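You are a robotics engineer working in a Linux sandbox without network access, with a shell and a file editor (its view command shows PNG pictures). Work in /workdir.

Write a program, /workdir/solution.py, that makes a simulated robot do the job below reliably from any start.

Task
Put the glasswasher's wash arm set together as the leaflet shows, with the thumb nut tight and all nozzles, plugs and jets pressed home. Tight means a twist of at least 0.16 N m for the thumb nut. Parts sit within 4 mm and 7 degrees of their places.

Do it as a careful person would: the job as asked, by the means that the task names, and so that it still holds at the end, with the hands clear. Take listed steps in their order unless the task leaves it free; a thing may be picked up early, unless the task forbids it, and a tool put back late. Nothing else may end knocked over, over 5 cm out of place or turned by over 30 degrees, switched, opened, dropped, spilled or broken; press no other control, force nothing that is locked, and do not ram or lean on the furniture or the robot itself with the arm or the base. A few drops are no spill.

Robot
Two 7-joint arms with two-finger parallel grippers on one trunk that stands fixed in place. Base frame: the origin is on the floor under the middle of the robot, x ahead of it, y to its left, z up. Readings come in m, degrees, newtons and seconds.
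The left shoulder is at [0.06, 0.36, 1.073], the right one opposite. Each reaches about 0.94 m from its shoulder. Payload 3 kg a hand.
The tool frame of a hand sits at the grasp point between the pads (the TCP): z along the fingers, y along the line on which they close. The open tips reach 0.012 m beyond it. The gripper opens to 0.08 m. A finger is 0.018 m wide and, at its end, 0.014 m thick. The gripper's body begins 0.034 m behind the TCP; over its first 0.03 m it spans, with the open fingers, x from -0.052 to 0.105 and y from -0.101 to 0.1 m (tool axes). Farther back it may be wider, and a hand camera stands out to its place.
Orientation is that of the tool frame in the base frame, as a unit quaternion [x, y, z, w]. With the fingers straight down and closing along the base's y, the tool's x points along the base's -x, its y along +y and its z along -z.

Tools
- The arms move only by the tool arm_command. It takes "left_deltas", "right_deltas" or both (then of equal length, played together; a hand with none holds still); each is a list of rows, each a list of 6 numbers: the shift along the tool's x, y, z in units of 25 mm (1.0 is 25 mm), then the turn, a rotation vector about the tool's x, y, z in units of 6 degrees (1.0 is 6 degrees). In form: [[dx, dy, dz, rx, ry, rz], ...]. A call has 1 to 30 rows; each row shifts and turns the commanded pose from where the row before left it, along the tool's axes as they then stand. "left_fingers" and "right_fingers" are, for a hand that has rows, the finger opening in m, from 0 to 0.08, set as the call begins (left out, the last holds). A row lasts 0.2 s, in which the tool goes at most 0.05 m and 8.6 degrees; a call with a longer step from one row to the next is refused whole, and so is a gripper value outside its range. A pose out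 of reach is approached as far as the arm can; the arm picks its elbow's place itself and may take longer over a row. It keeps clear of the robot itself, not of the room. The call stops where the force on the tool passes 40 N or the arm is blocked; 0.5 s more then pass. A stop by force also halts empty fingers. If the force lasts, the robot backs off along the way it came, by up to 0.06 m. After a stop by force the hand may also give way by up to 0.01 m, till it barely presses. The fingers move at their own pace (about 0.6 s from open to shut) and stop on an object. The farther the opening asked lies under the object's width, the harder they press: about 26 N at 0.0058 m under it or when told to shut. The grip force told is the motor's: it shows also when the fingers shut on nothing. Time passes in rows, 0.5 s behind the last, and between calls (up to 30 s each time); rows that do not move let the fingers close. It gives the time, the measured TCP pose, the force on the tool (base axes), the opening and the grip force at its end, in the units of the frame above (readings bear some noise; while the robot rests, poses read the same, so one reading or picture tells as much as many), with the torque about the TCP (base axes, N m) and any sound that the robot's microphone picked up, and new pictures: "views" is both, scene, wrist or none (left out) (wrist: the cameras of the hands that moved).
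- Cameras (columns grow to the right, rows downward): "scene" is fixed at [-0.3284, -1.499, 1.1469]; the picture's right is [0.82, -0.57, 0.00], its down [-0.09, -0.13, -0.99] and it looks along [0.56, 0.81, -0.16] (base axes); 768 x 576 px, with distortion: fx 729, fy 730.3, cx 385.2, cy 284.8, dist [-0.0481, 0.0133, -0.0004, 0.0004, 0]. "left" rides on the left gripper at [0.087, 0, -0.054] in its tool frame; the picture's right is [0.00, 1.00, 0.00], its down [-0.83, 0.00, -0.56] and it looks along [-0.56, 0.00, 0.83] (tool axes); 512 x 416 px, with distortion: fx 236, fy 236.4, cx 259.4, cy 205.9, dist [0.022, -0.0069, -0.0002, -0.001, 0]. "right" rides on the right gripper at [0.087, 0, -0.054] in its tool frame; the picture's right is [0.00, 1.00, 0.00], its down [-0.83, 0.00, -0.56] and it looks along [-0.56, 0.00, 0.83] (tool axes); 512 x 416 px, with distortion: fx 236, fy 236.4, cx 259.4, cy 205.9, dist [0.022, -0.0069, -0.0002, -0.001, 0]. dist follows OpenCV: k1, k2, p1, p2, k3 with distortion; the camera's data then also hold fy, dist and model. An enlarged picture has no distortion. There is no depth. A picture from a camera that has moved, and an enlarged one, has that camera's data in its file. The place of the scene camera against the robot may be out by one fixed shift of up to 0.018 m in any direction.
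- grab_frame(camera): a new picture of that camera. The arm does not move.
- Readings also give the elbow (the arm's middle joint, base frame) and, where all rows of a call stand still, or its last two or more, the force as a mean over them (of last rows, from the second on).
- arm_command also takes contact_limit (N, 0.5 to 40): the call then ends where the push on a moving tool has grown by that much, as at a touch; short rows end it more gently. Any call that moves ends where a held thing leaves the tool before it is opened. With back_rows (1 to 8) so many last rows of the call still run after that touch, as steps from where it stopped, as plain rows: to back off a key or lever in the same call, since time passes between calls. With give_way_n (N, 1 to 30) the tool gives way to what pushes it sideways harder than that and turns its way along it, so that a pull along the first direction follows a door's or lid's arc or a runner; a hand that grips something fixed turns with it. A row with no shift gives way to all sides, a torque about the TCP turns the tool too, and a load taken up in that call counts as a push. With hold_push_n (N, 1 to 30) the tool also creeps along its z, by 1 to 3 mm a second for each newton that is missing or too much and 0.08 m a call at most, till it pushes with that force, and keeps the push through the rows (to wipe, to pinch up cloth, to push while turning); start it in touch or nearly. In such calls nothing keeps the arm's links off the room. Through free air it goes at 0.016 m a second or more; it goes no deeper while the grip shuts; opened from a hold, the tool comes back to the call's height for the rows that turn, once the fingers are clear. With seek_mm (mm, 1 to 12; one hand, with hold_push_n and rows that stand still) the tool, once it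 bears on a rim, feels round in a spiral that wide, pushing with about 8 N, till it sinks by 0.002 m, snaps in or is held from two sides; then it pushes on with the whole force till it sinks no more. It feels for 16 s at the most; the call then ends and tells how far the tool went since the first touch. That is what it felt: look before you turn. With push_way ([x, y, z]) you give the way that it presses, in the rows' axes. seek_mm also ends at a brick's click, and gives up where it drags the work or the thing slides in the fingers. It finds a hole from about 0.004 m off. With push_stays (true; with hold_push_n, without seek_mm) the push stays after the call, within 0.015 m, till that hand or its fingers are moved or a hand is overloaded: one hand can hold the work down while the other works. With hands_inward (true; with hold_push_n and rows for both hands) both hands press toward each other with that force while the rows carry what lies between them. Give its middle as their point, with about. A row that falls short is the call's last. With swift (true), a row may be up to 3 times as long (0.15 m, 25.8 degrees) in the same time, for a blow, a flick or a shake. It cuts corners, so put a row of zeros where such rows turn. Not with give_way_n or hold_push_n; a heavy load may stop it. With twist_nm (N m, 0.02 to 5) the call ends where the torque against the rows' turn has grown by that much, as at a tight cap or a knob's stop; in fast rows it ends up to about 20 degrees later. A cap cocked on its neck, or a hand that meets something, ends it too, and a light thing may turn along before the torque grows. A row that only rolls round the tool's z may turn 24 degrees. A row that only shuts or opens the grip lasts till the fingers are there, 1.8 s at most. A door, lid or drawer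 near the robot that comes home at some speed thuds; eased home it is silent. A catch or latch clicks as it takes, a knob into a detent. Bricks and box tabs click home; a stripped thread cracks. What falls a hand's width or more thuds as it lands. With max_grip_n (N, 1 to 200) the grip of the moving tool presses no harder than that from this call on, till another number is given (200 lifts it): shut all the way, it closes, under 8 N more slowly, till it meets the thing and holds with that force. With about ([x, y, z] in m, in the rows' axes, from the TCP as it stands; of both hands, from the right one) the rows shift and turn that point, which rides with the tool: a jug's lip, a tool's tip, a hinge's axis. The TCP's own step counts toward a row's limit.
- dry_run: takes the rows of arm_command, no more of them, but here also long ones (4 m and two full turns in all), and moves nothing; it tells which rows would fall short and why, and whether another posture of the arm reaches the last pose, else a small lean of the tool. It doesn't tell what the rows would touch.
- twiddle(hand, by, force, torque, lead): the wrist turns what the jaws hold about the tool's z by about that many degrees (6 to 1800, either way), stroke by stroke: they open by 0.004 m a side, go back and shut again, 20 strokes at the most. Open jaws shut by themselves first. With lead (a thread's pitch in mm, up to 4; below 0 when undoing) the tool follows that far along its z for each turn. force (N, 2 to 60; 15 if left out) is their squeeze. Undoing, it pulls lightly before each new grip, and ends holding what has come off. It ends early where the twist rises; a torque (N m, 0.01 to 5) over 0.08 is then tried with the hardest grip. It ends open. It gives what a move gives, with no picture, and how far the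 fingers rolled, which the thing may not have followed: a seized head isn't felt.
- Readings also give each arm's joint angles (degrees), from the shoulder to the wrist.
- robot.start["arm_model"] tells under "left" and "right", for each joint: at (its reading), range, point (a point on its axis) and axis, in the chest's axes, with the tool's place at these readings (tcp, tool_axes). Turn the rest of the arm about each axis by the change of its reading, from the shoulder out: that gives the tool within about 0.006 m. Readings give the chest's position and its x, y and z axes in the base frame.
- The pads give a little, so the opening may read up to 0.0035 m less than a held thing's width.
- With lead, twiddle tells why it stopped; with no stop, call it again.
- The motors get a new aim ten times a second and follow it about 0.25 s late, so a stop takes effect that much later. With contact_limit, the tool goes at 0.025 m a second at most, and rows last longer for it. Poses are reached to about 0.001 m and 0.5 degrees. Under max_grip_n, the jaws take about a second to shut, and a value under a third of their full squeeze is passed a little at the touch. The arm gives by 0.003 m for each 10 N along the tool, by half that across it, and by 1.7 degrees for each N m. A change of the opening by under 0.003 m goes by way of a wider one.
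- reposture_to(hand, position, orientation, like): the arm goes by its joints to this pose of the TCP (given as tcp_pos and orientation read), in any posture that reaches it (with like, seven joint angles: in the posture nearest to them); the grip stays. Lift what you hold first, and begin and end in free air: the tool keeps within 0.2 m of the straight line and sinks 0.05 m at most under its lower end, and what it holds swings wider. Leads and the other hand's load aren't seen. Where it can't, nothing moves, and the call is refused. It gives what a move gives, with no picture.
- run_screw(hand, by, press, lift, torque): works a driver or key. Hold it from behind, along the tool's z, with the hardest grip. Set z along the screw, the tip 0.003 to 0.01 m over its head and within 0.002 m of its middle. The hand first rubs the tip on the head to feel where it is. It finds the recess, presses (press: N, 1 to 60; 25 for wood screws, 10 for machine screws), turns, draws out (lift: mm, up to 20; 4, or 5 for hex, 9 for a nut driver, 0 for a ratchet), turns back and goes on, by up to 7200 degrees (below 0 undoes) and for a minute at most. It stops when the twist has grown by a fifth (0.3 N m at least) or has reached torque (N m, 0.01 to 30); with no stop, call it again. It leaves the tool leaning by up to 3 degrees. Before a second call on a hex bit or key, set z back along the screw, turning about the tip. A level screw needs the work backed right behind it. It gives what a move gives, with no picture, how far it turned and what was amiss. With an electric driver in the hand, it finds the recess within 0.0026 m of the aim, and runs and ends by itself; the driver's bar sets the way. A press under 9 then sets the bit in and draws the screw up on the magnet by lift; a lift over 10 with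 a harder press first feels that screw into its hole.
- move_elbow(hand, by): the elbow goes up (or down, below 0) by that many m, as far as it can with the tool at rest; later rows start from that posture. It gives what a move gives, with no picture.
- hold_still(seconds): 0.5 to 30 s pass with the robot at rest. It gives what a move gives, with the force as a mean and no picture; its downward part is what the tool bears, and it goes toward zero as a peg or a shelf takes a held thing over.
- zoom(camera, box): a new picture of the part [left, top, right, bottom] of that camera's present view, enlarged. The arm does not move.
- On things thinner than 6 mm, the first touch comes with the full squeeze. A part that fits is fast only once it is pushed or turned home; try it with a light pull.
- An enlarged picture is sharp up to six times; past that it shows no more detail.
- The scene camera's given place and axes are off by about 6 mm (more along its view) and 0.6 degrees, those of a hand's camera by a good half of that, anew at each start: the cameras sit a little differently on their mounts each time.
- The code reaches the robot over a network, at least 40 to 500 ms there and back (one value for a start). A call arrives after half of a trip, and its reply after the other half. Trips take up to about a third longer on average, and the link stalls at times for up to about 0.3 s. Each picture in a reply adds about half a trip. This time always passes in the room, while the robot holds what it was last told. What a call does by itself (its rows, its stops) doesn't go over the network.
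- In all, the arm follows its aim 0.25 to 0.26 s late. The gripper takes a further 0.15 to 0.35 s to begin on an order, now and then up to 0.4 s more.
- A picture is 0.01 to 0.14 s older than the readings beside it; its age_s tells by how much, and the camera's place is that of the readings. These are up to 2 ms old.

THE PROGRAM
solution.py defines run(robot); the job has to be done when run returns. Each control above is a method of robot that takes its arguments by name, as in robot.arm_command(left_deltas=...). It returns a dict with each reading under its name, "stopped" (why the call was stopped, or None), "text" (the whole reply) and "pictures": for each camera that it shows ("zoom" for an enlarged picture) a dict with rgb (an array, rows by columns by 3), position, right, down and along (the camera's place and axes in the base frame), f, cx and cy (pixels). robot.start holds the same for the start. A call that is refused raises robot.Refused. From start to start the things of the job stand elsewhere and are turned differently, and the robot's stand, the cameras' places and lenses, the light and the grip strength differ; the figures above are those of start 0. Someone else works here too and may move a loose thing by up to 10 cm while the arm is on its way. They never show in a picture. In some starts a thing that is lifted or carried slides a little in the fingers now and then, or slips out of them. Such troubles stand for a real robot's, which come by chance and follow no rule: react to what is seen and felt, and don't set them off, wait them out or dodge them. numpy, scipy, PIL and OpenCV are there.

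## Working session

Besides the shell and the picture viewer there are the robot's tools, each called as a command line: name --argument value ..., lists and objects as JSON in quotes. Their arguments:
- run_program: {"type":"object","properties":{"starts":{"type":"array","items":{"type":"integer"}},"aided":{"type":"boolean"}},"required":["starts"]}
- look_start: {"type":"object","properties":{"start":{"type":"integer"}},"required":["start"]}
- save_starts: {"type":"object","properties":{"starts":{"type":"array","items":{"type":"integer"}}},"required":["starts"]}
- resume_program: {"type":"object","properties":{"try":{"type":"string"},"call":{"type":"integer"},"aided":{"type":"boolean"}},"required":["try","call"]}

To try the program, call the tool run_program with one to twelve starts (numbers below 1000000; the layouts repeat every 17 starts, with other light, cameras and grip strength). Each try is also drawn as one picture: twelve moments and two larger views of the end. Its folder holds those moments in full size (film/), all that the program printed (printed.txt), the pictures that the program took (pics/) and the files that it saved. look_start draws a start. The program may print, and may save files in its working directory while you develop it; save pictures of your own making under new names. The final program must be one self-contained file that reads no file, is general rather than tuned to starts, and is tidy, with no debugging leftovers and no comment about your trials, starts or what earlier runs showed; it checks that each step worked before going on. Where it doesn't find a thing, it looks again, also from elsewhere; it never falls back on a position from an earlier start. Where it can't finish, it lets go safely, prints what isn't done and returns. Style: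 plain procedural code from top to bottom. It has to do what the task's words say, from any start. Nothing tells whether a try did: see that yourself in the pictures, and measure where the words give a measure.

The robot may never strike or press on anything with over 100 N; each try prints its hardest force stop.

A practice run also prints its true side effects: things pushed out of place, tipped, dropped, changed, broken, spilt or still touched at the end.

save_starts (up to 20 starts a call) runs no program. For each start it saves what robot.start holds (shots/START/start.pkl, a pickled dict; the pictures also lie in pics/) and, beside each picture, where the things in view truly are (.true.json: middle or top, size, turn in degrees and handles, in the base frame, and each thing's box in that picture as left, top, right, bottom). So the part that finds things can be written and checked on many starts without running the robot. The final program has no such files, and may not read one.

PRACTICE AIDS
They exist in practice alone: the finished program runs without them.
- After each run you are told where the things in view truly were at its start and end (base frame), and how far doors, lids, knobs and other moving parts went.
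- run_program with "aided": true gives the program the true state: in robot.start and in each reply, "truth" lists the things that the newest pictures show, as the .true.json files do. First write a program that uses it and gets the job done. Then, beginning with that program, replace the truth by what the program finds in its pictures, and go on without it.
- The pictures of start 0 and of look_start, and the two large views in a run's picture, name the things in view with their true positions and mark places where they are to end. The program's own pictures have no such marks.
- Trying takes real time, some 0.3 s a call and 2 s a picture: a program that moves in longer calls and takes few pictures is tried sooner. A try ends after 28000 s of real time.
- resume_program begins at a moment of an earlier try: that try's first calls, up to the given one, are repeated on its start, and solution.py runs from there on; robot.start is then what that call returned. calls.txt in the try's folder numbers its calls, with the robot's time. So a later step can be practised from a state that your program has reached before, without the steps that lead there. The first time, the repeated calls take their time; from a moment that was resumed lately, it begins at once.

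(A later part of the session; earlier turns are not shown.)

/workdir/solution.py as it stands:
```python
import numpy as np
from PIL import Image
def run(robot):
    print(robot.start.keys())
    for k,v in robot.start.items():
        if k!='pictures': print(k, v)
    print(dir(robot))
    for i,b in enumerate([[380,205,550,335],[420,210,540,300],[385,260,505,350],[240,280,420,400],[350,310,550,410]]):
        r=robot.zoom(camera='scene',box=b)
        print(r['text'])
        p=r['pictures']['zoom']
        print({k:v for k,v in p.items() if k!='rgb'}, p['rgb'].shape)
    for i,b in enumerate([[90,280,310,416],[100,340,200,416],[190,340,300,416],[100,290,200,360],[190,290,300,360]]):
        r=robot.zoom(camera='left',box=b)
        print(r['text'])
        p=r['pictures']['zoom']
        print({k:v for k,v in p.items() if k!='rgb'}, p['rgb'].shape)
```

View /workdir/pics/mos0.png

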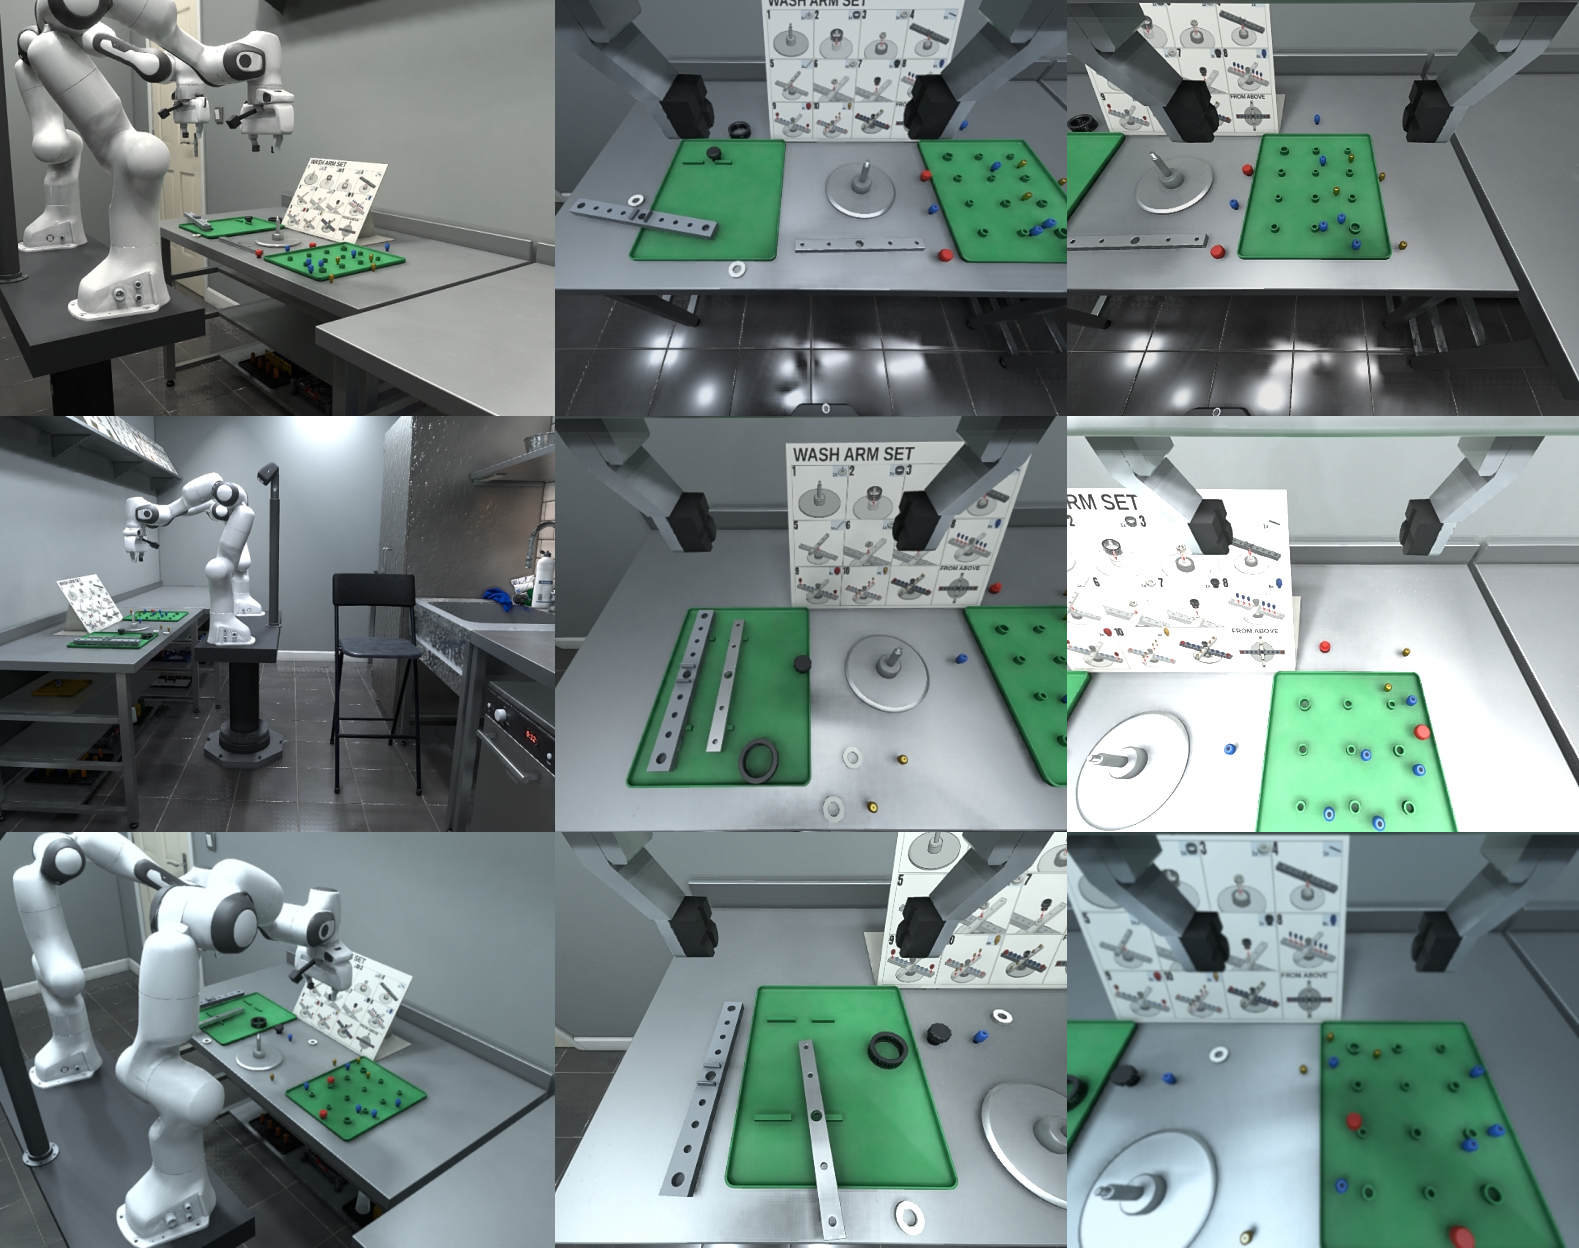

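View /workdir/pics/mos3.png

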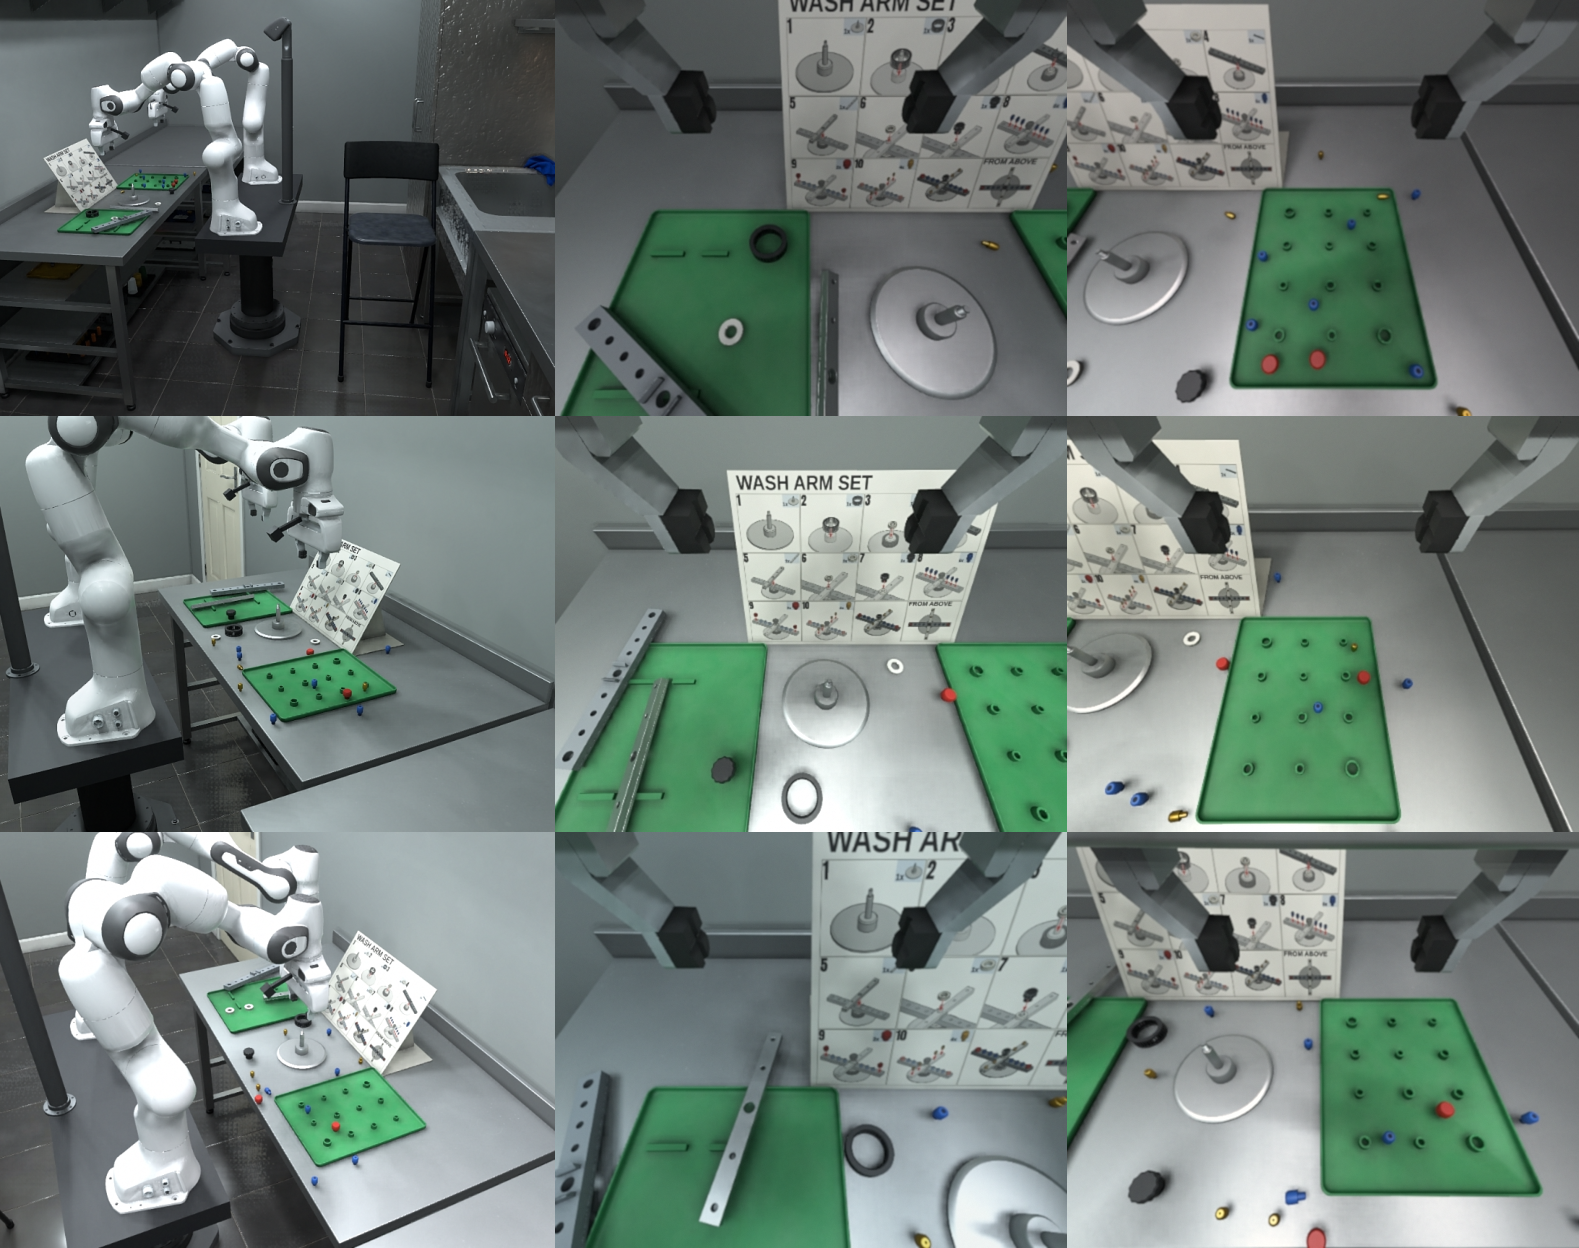

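View /workdir/pics/mos6.png

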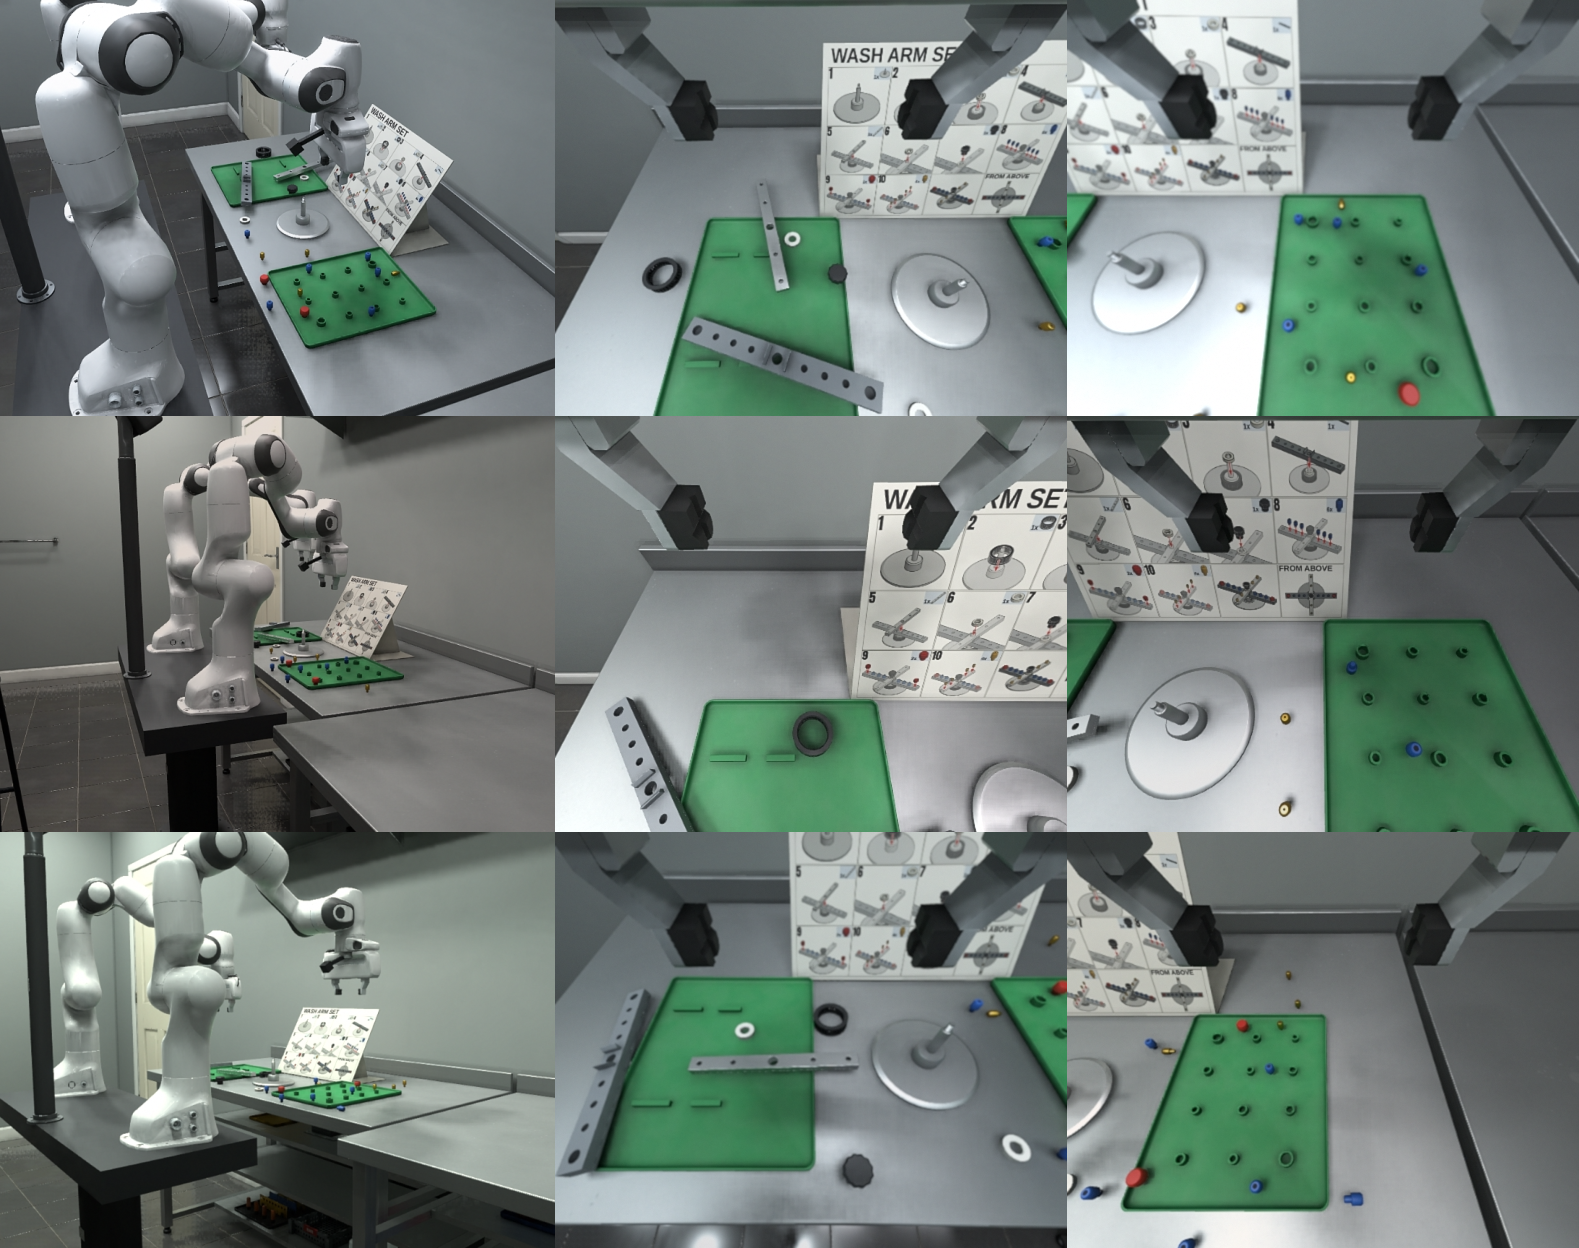

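View /workdir/pics/mos9.png

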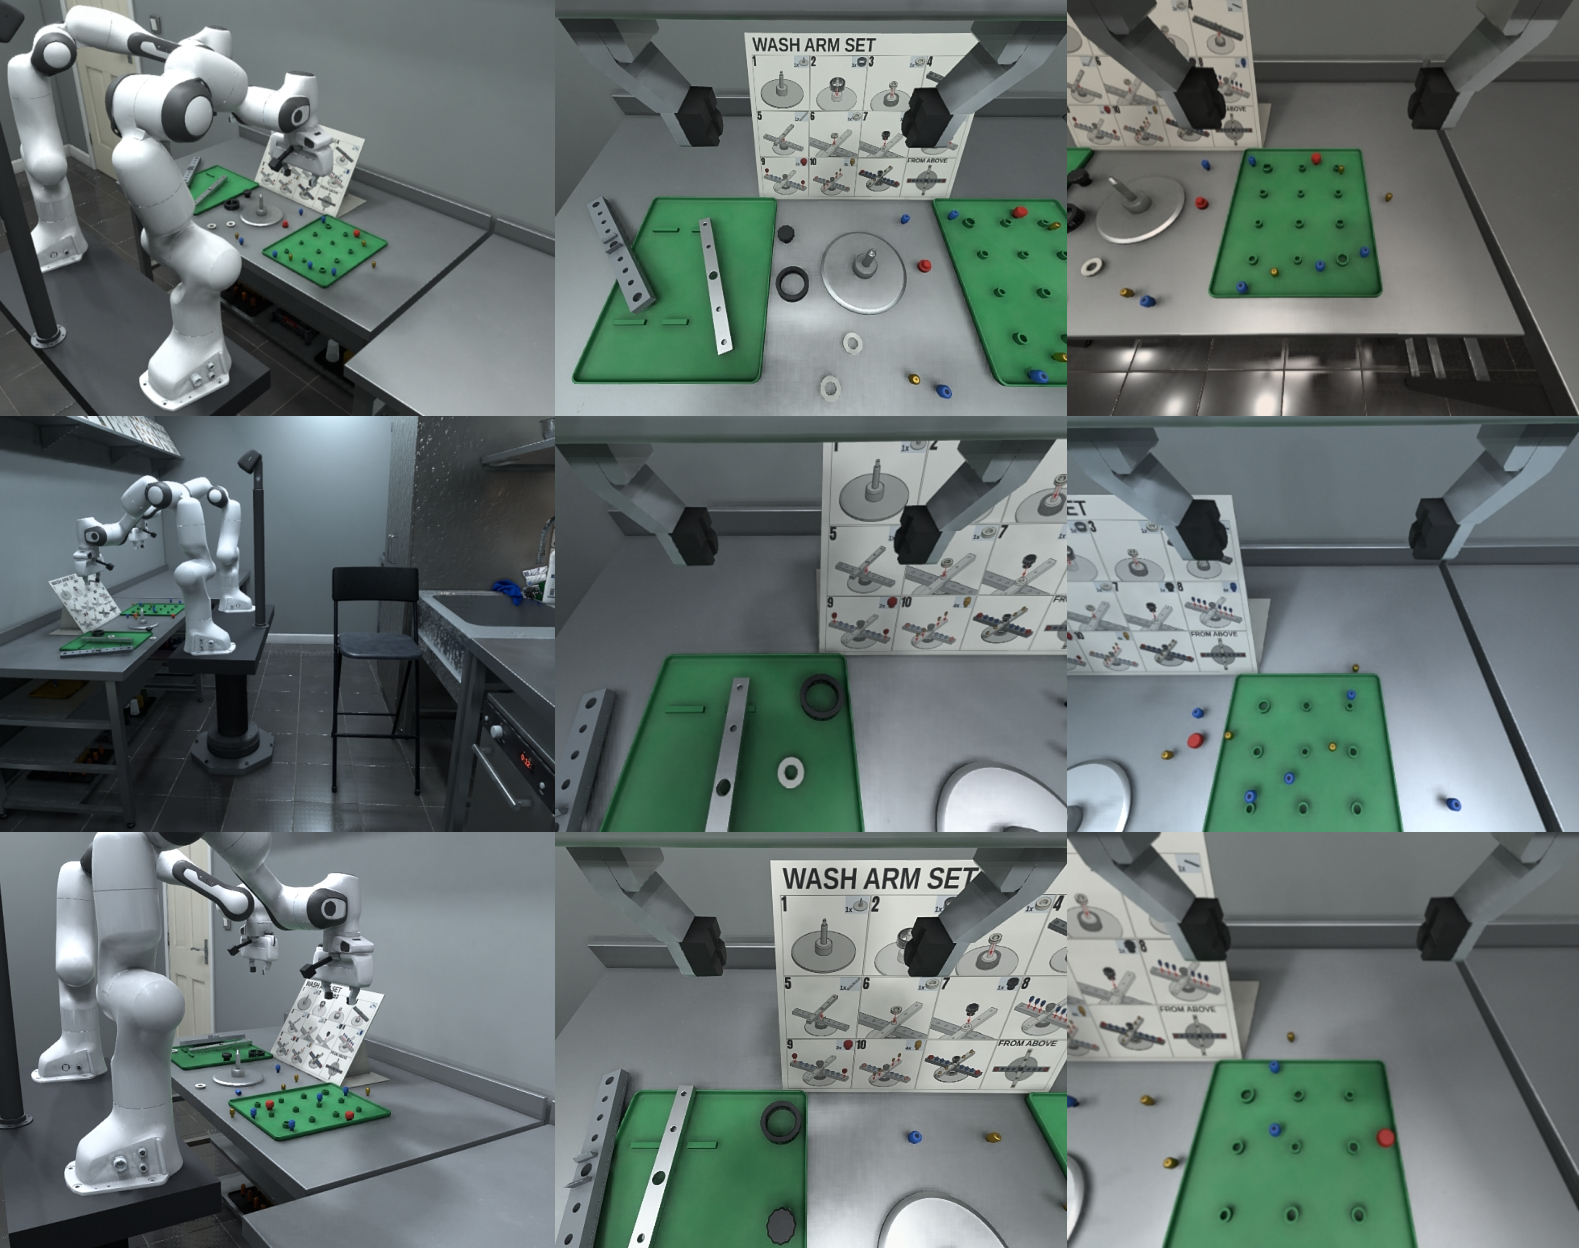

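View /workdir/pics/mos12.png

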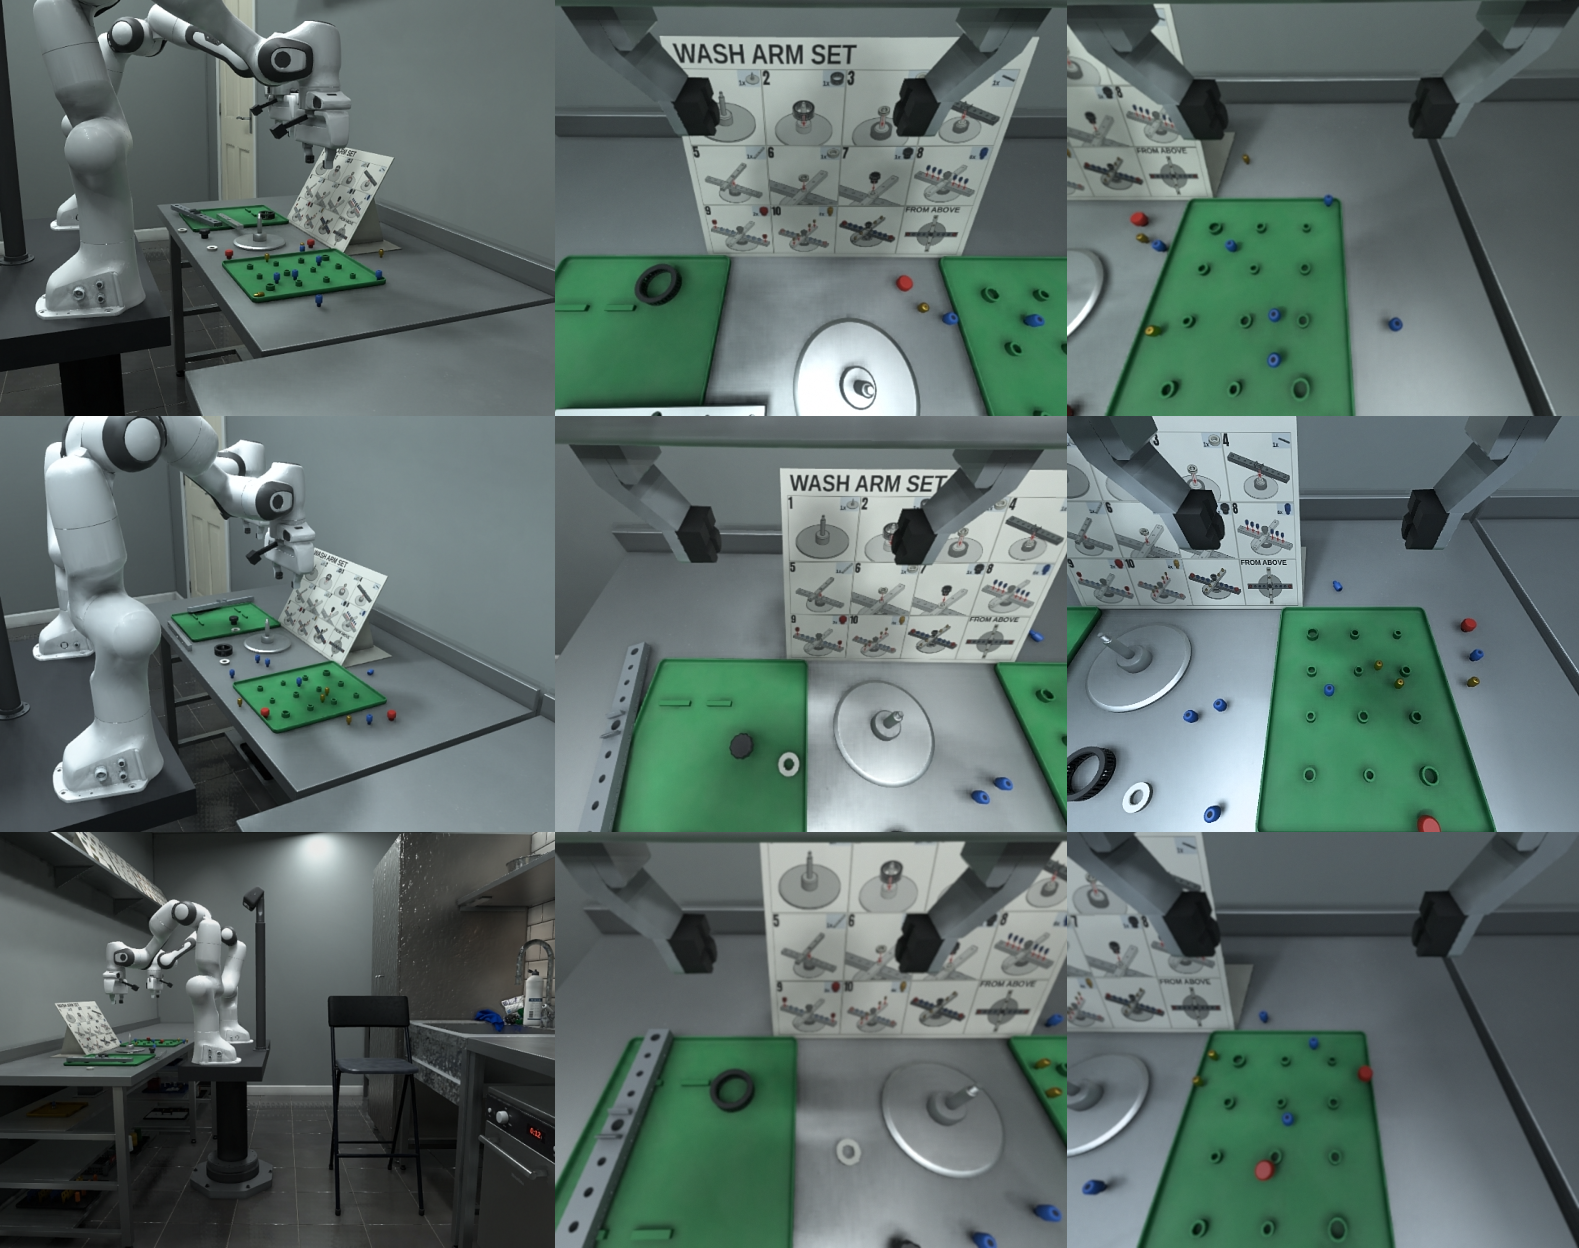

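View /workdir/pics/mos15.png

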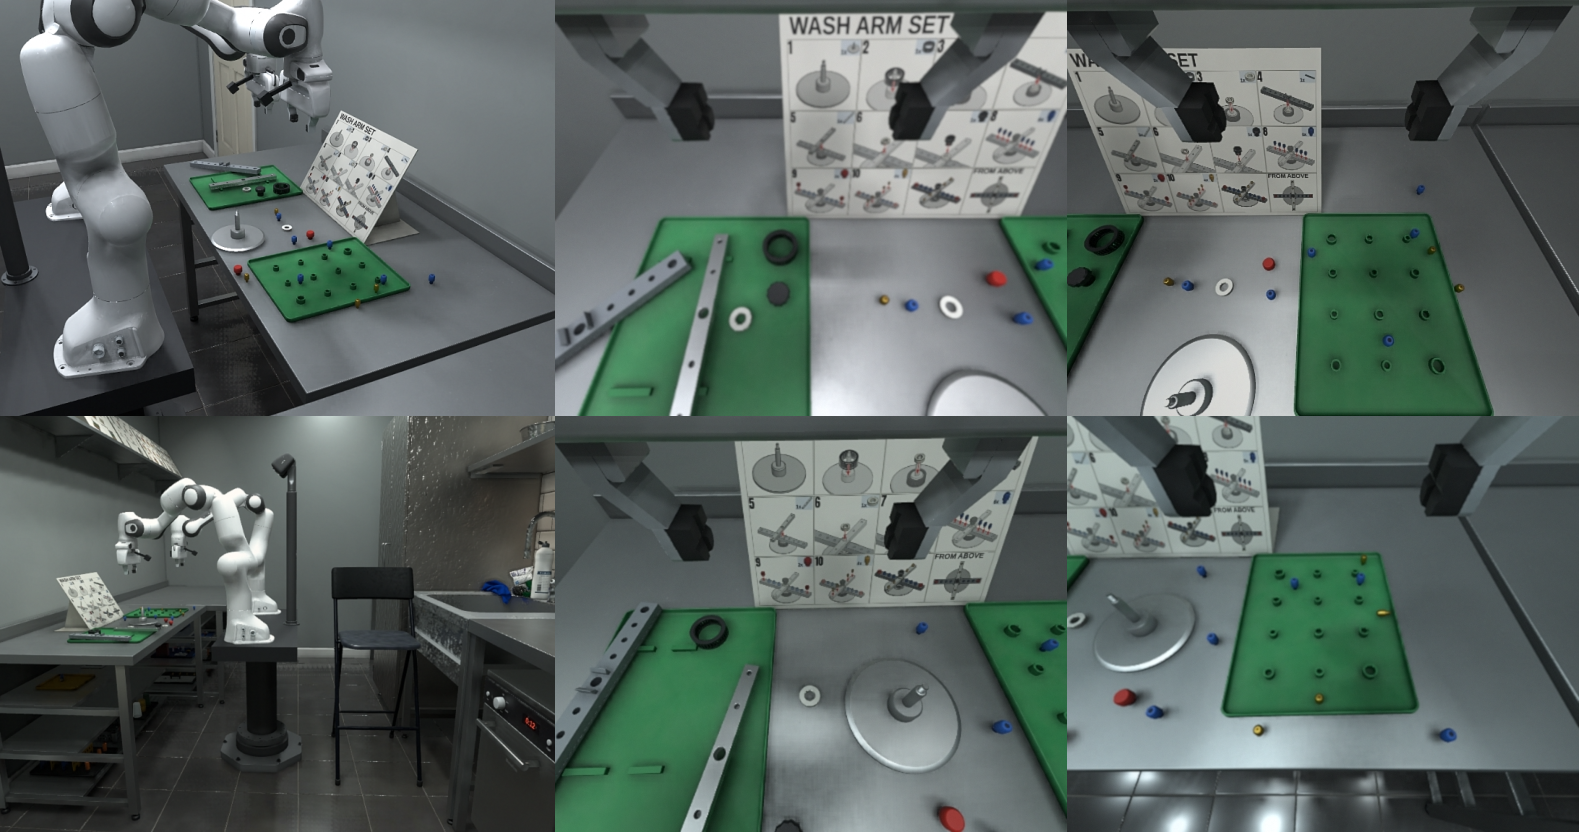

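```bash
mkdir -p /workdir/dev; cd /workdir/dev
cat > xlib.py <<'EOF'
import numpy as np, cv2, pickle, time
from scipy.spatial.transform import Rotation as Rot
DOWN=np.array([[-1.,0,0],[0,1,0],[0,0,-1]])
S={}
def rz(a): return Rot.from_euler('z',a,degrees=True).as_matrix()
def ry(a): return Rot.from_euler('y',a,degrees=True).as_matrix()
def rx(a): return Rot.from_euler('x',a,degrees=True).as_matrix()
def ori(yaw=0,pitch=0,roll=0): return rz(yaw)@DOWN@ry(pitch)@rx(roll)
def upd(r):
    if 'left_tcp_pos' in r: S['r']=r
    return r
def pose(h):
    r=S['r']; return np.array(r[h+'_tcp_pos']), Rot.from_quat(r[h+'_orientation']).as_matrix()
def init(robot):
    S['robot']=robot; upd(robot.start)
    for h in('left','right'):
        p,R=pose(h); c=robot.start['pictures'].get(h) if robot.start.get('pictures') else None
        if c is None:
            rr=robot.grab_frame(camera=h); c=rr['pictures'][h]
        S[h+'cam']=(R.T@(c['position']-p), R.T@np.array([c['right'],c['down'],c['along']]).T)
def rows_to(p0,R0,p1,R1,step=0.04,turn=8,n=None):
    rv=Rot.from_matrix(R0.T@R1).as_rotvec()
    if n is None: n=max(1,int(np.ceil(max(np.linalg.norm(p1-p0)/step,np.degrees(np.linalg.norm(rv))/turn))))
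    rows=[];R=R0
    for i in range(n):
        rows.append(list(R.T@(p1-p0)/n/0.025)+list(np.degrees(rv)/n/6)); R=R@Rot.from_rotvec(rv/n).as_matrix()
    return [[float(x) for x in r] for r in rows]
def go(h,p,R=None,grip=None,step=0.04,turn=8,still=0,say=True,**kw):
    p0,R0=pose(h); p=np.array(p,float); R=R0 if R is None else R
    rows=rows_to(p0,R0,p,R,step,turn)+[[0]*6]*still
    while rows:
        a={h+'_deltas':rows[:30]}; rows=rows[30:]
        if grip is not None: a[h+'_fingers']=grip
        r=upd(S['robot'].arm_command(**a,**kw))
        if r['stopped']: break
    p1,R1=pose(h)
    if say: print(f"t={r['time_s']} go {h} {np.round(p,4)} err {np.round((p1-p)*1000,1)} {np.round(np.degrees(Rot.from_matrix(R.T@R1).as_rotvec()),2)} F {r[h+'_ft_force']} T {r[h+'_torque']} w {r[h+'_grip_width']} {r[h+'_finger_force']} stop {r['stopped']} {r.get('sound','')}")
    return r
def campose(h):
    p,R=pose(h); t,C=S[h+'cam']; return p+R@t, R@C
def zoom_at(h,X,size):
    c,C=campose(h); v=C.T@(np.array(X)-c); u=259.4+236*v[0]/v[2]; w=205.9+236*v[1]/v[2]
    hh=max(236*size/v[2]/2,416/12); hw=hh*512/416
    u=np.clip(u,hw,512-hw); w=np.clip(w,hh,416-hh)
    r=S['robot'].zoom(camera=h,box=[int(u-hw),int(w-hh),int(u+hw),int(w+hh)])
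    return r
def aim(X,dist,yaw,elev,h):
    """tool pose whose camera looks at X from the given elevation (90 = straight down)"""
    t,C=S[h+'cam']
    a=C[:,2]; base=np.degrees(np.arctan2(-a[0],a[2]))
    R=ori(yaw,-( (90-elev)-base))
    c=np.array(X)-R@a*dist
    return c-R@t,R
EOF
cat > e1.py <<'EOF'
def run(robot):
    init(robot)
    T={}
    for t in robot.start['truth']: T.setdefault(t['name'],[]).append(np.array(t['centre']))
    h='left'
    for name,i,size,dist in [('spindle hub',0,0.18,0.25),('intake strainer',0,0.07,0.22),('thumb nut',0,0.05,0.22),('bearing ring',1,0.04,0.22),('wash arm',0,0.26,0.25),('rinse arm',0,0.22,0.25)]:
        X=T[name][i]
        for yaw,el in [(0,88),(0,45)]:
            p,R=aim(X,dist,yaw,el,h)
            if name=='intake strainer': p,R=aim(X,dist,yaw-40,el,h)
            go(h,p,R)
            r=zoom_at(h,X,size); print(name,r['text'])
            if name=='spindle hub': zoom_at(h,X+[0,0,0.03],0.05); zoom_at(h,X+[0,0,-0.02],0.06)
            if 'arm' in name:
                zoom_at(h,X,0.05); zoom_at(h,X+[0.01*(name[0]=='w')*1.7,0.1,0],0.08)
    print(S['r']['text'])
    go(h,[0.45,0.35,1.1],ori())
    h='right'
    for name,X in [('nozzle',T['wash nozzle'][0]),('plug',T['flushing plug'][1]),('jet',T['rinse jet'][0])]:
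        for yaw,el in [(0,88),(0,35)]:
            p,R=aim(X,0.18,yaw,el,h)
            go(h,p,R)
            r=zoom_at(h,X,0.035); print(name,r['text'])
EOF
cat xlib.py e1.py > ../solution.py
```

```text
(no output)
```

run_program --starts '[0]' --aided true

```text
start 0: the program ran to its end; ended at 70 s after 49 calls; force stops 0; side effects: none; picture: runs/003_start0/film.png
truly, at the start (base frame, m): spindle hub middle [0.661, -0.055, 0.787], turned 34.0 degrees; intake strainer middle [0.855, 0.247, 0.75], turned 2.0 degrees; bearing ring middle [0.626, 0.432, 0.744], turned -178.0 degrees; bearing ring middle [0.474, 0.189, 0.744], turned 14.0 degrees; wash arm middle [0.571, 0.384, 0.767], turned -100.0 degrees; rinse arm middle [0.522, -0.036, 0.747], turned -89.0 degrees; thumb nut middle [0.754, 0.288, 0.758], turned 165.0 degrees; wash nozzle middle [0.6, -0.196, 0.752], turned -45.0 degrees; wash nozzle middle [0.548, -0.371, 0.756], turned 87.0 degrees; wash nozzle middle [0.565, -0.405, 0.756], turned -89.0 degrees; wash nozzle middle [0.875, -0.356, 0.752], turned 99.0 degrees; wash nozzle middle [0.511, -0.428, 0.756], turned -43.0 degrees; wash nozzle middle [0.718, -0.371, 0.756], turned -43.0 degrees; flushing plug middle [0.693, -0.206, 0.751], turned -31.0 degrees; flushing plug middle [0.499, -0.188, 0.751], turned -36.0 degrees; rinse jet middle [0.727, -0.435, 0.755], turned 135.0 degrees
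truly, at the end (base frame, m): spindle hub middle [0.661, -0.055, 0.787], turned 34.0 degrees; intake strainer middle [0.855, 0.247, 0.75], turned 2.0 degrees; bearing ring middle [0.626, 0.432, 0.744], turned -178.0 degrees; bearing ring middle [0.474, 0.189, 0.744], turned 14.0 degrees; wash arm middle [0.571, 0.384, 0.767], turned -100.0 degrees; rinse arm middle [0.522, -0.036, 0.747], turned -89.0 degrees; thumb nut middle [0.754, 0.288, 0.758], turned 165.0 degrees; wash nozzle middle [0.6, -0.196, 0.752], turned -45.0 degrees; wash nozzle middle [0.548, -0.371, 0.756], turned 87.0 degrees; wash nozzle middle [0.565, -0.405, 0.756], turned -89.0 degrees; wash nozzle middle [0.875, -0.356, 0.752], turned 99.0 degrees; wash nozzle middle [0.511, -0.428, 0.756], turned -43.0 degrees; wash nozzle middle [0.718, -0.371, 0.756], turned -43.0 degrees; flushing plug middle [0.693, -0.206, 0.751], turned -31.0 degrees; flushing plug middle [0.499, -0.188, 0.751], turned -36.0 degrees; rinse jet middle [0.727, -0.435, 0.755], turned 135.0 degrees
 0.5583 -0.036   0.9048] err [1.6 2.2 0.6] [ 0.06  0.03 -0.22] F [-0.5, -0.2, 0.1] T [-0.02, -0.01, -0.01] w 0.08 0.0 stop None 
rinse arm 2.01 times; it has an f, cx and cy of its own
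t=43.0 go left [ 0.4409 -0.036   0.8871] err [-0.3 -0.5  1.5] [ 0.15 -0.14  0.33] F [0.0, -0.6, 0.3] T [-0.01, 0.01, 0.02] w 0.08 0.0 stop None 
rinse arm 2.02 times; it has an f, cx and cy of its own
time_s: 43.0
left_tcp_pos: [0.4406, -0.0365, 0.8886]
left_orientation: [0.003, 0.995, -0.001, 0.095]
left_ft_force: [0.0, -0.6, 0.3]
left_torque: [-0.01, 0.01, 0.02]
left_grip_width: 0.08
left_finger_force: 0.0
left_joint angles: [49.4, 14.2, -2.6, 132.5, -16.1, 26.6, 60.4]
left_elbow: [0.1661, 0.245, 1.3624]
right_tcp_pos: [0.4124, -0.3608, 1.0813]
right_orientation: [0.0, 1.0, 0.0, 0.0]
right_ft_force: [0.3, 0.1, 0.1]
right_torque: [0.03, -0.03, 0.01]
right_grip_width: 0.0801
right_finger_force: 0.0
right_joint angles: [-0.3, -35.8, 0.2, 151.0, 0.1, 64.7, -0.3]
right_elbow: [-0.0561, -0.3615, 1.3777]
left joints allow a turn about the tool's z of: [300.0, -110.0]
chest position: [-0.0001, 0.0, 1.0729]
chest axes: [[1.0, 0.0, 0.0], [0.0, 1.0, 0.0001], [0.0, -0.0001, 1.0]]
t=48.8 go left [0.45 0.35 1.1 ] err [ 0.6 -1.1 -1.2] [-0.11  0.34 -0.23] F [0.5, 0.7, 0.1] T [0.0, -0.02, 0.02] w 0.08 0.1 stop None 
t=51.8 go right [ 0.6384 -0.1968  0.8408] err [ 0.2  0.1 -0.6] [ 0.08 -0.2   0.14] F [-0.5, -0.5, -0.3] T [-0.02, 0.0, -0.01] w 0.0801 0.0 stop None 
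nozzle 5.96 times; it has an f, cx and cy of its own
t=54.9 go right [ 0.5522 -0.1968  0.8361] err [-1.   0.3  0.2] [-0.09  0.02  0.13] F [0.1, 0.5, -0.2] T [0.06, 0.0, 0.03] w 0.0801 0.1 stop None 
nozzle 5.95 times; it has an f, cx and cy of its own
t=58.0 go right [ 0.5374 -0.1888  0.8398] err [ 1.  -0.6  0.9] [ 0.1   0.02 -0.33] F [0.0, 0.7, 0.0] T [0.0, 0.02, 0.04] w 0.0801 0.1 stop None 
plug 5.96 times; it has an f, cx and cy of its own
t=61.3 go right [ 0.4512 -0.1888  0.8351] err [-1.  -0.7  0.6] [-0.05  0.13  0.36] F [1.3, -1.1, 0.4] T [0.06, 0.04, 0.0] w 0.0801 0.1 stop None 
plug 6.03 times; it has an f, cx and cy of its own
t=65.6 go right [ 0.7654 -0.4358  0.8438] err [-14.7  13.6   0.7] [ 0.3  -2.7   0.21] F [0.1, -0.4, 0.0] T [0.01, -0.04, 0.02] w 0.0801 0.0 stop None 
jet 6.03 times; it has an f, cx and cy of its own
t=69.0 go right [ 0.6792 -0.4358  0.8391] err [-1.1 -0.6  0.5] [-0.04 -0.09 -0.23] F [-0.4, -0.2, 0.2] T [-0.01, -0.03, 0.01] w 0.0801 0.3 stop None 
jet 6.03 times; it has an f, cx and cy of its own
```

```bash
cd /workdir; d=$(ls -d runs/* | tail -1); cat $d/printed.txt; head -20 $d/calls.txt; ls $d/pics | grep png | tr '\n' ' '
```

```text
t=2.6 go left [ 0.6973 -0.055   0.9448] err [-46.5  20.7  25.3] [ 0.05 -5.05  0.25] F [-0.5, -0.4, 0.4] T [-0.02, 0.0, 0.0] w 0.08 0.0 stop None 
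spindle hub 2.72 times; it has an f, cx and cy of its own
t=6.5 go left [ 0.5799 -0.055   0.9271] err [ 2.  -1.3  1.3] [ 0.09  0.1  -0.24] F [0.1, -0.3, -0.4] T [-0.01, 0.06, 0.02] w 0.08 0.1 stop None 
spindle hub 2.44 times; it has an f, cx and cy of its own
t=10.8 go left [0.8836 0.223  0.8778] err [-117.5 -107.2   18.4] [  2.73 -15.86 -15.23] F [-0.3, -0.7, 0.2] T [-0.01, 0.03, 0.01] w 0.08 0.0 stop None 
intake strainer 5.97 times; it has an f, cx and cy of its own
t=14.5 go left [0.8092 0.2855 0.8689] err [-0.2 -0.8  0.4] [-0.14  0.42 -0.42] F [-0.3, -0.8, 0.3] T [0.01, 0.0, -0.02] w 0.08 0.0 stop None 
intake strainer 5.56 times; it has an f, cx and cy of its own
t=17.9 go left [0.7913 0.288  0.8858] err [ 3.4  0.3 -5.2] [ -2.79 -14.07  13.82] F [0.7, 0.7, -0.7] T [0.02, 0.02, -0.02] w 0.08 0.1 stop None 
thumb nut 6.03 times; it has an f, cx and cy of its own
t=20.8 go left [0.6942 0.288  0.8769] err [-0.2  0.2  0.6] [ 0.01 -0.26  0.11] F [-0.8, 0.4, -0.2] T [0.04, -0.01, -0.01] w 0.08 0.0 stop None 
thumb nut 6.03 times; it has an f, cx and cy of its own
t=23.4 go left [0.5113 0.189  0.8718] err [1.  0.3 0.2] [ 0.22 -0.19  0.06] F [0.8, -0.3, 1.1] T [0.03, 0.02, -0.05] w 0.08 0.0 stop None 
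bearing ring 5.96 times; it has an f, cx and cy of its own
t=26.3 go left [0.4142 0.189  0.8629] err [-1.8 -0.3  1.1] [-0.23  0.21  0.02] F [0.1, 0.1, 0.3] T [0.01, 0.03, -0.03] w 0.08 0.1 stop None 
bearing ring 6.03 times; it has an f, cx and cy of its own
t=29.5 go left [0.6073 0.384  0.9248] err [ 0.2  0.4 -2.1] [ 0.08 -0.08  0.14] F [0.9, 0.4, -0.1] T [-0.01, -0.01, 0.02] w 0.08 0.1 stop None 
wash arm 1.69 times; it has an f, cx and cy of its own
t=33.3 go left [0.4899 0.384  0.9071] err [ 0.2 -2.1  0.3] [-0.01  0.21 -0.11] F [-0.6, 0.5, 0.4] T [0.02, 0.05, 0.0] w 0.08 0.1 stop None 
wash arm 1.71 times; it has an f, cx and cy of its own
t=39.0 go left [ 0.5583 -0.036   0.9048] err [1.6 2.2 0.6] [ 0.06  0.03 -0.22] F [-0.5, -0.2, 0.1] T [-0.02, -0.01, -0.01] w 0.08 0.0 stop None 
rinse arm 2.01 times; it has an f, cx and cy of its own
t=43.0 go left [ 0.4409 -0.036   0.8871] err [-0.3 -0.5  1.5] [ 0.15 -0.14  0.33] F [0.0, -0.6, 0.3] T [-0.01, 0.01, 0.02] w 0.08 0.0 stop None 
rinse arm 2.02 times; it has an f, cx and cy of its own
time_s: 43.0
left_tcp_pos: [0.4406, -0.0365, 0.8886]
left_orientation: [0.003, 0.995, -0.001, 0.095]
left_ft_force: [0.0, -0.6, 0.3]
left_torque: [-0.01, 0.01, 0.02]
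left_grip_width: 0.08
left_finger_force: 0.0
left_joint angles: [49.4, 14.2, -2.6, 132.5, -16.1, 26.6, 60.4]
left_elbow: [0.1661, 0.245, 1.3624]
right_tcp_pos: [0.4124, -0.3608, 1.0813]
right_orientation: [0.0, 1.0, 0.0, 0.0]
right_ft_force: [0.3, 0.1, 0.1]
right_torque: [0.03, -0.03, 0.01]
right_grip_width: 0.0801
right_finger_force: 0.0
right_joint angles: [-0.3, -35.8, 0.2, 151.0, 0.1, 64.7, -0.3]
right_elbow: [-0.0561, -0.3615, 1.3777]
left joints allow a turn about the tool's z of: [300.0, -110.0]
chest position: [-0.0001, 0.0, 1.0729]
chest axes: [[1.0, 0.0, 0.0], [0.0, 1.0, 0.0001], [0.0, -0.0001, 1.0]]
t=48.8 go left [0.45 0.35 1.1 ] err [ 0.6 -1.1 -1.2] [-0.11  0.34 -0.23] F [0.5, 0.7, 0.1] T [0.0, -0.02, 0.02] w 0.08 0.1 stop None 
t=51.8 go right [ 0.6384 -0.1968  0.8408] err [ 0.2  0.1 -0.6] [ 0.08 -0.2   0.14] F [-0.5, -0.5, -0.3] T [-0.02, 0.0, -0.01] w 0.0801 0.0 stop None 
nozzle 5.96 times; it has an f, cx and cy of its own
t=54.9 go right [ 0.5522 -0.1968  0.8361] err [-1.   0.3  0.2] [-0.09  0.02  0.13] F [0.1, 0.5, -0.2] T [0.06, 0.0, 0.03] w 0.0801 0.1 stop None 
nozzle 5.95 times; it has an f, cx and cy of its own
t=58.0 go right [ 0.5374 -0.1888  0.8398] err [ 1.  -0.6  0.9] [ 0.1   0.02 -0.33] F [0.0, 0.7, 0.0] T [0.0, 0.02, 0.04] w 0.0801 0.1 stop None 
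plug 5.96 times; it has an f, cx and cy of its own
t=61.3 go right [ 0.4512 -0.1888  0.8351] err [-1.  -0.7  0.6] [-0.05  0.13  0.36] F [1.3, -1.1, 0.4] T [0.06, 0.04, 0.0] w 0.0801 0.1 stop None 
plug 6.03 times; it has an f, cx and cy of its own
t=65.6 go right [ 0.7654 -0.4358  0.8438] err [-14.7  13.6   0.7] [ 0.3  -2.7   0.21] F [0.1, -0.4, 0.0] T [0.01, -0.04, 0.02] w 0.0801 0.0 stop None 
jet 6.03 times; it has an f, cx and cy of its own
t=69.0 go right [ 0.6792 -0.4358  0.8391] err [-1.1 -0.6  0.5] [-0.04 -0.09 -0.23] F [-0.4, -0.2, 0.2] T [-0.01, -0.03, 0.01] w 0.0801 0.3 stop None 
jet 6.03 times; it has an f, cx and cy of its own
1 2.6 s arm_command
2 3.0 s zoom
3 3.6 s zoom
4 4.2 s zoom
5 6.5 s arm_command
6 6.9 s zoom
7 7.5 s zoom
8 8.1 s zoom
9 10.8 s arm_command
10 11.2 s zoom
11 14.5 s arm_command
12 14.8 s zoom
13 17.9 s arm_command
14 18.3 s zoom
15 20.8 s arm_command
16 21.1 s zoom
17 23.4 s arm_command
18 23.8 s zoom
19 26.3 s arm_command
20 26.6 s zoom
000_left.png 000_right.png 000_scene.png 002_zoom.png 003_zoom.png 004_zoom.png 007_zoom.png 008_zoom.png 009_zoom.png 011_zoom.png 014_zoom.png 016_zoom.png 019_zoom.png 021_zoom.png 024_zoom.png 026_zoom.png 027_zoom.png 028_zoom.png 031_zoom.png 032_zoom.png 033_zoom.png 036_zoom.png 037_zoom.png 038_zoom.png 040_zoom.png 041_zoom.png 042_zoom.png 047_zoom.png 049_zoom.png 052_zoom.png 054_zoom.png 057_zoom.png 059_zoom.png 
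```

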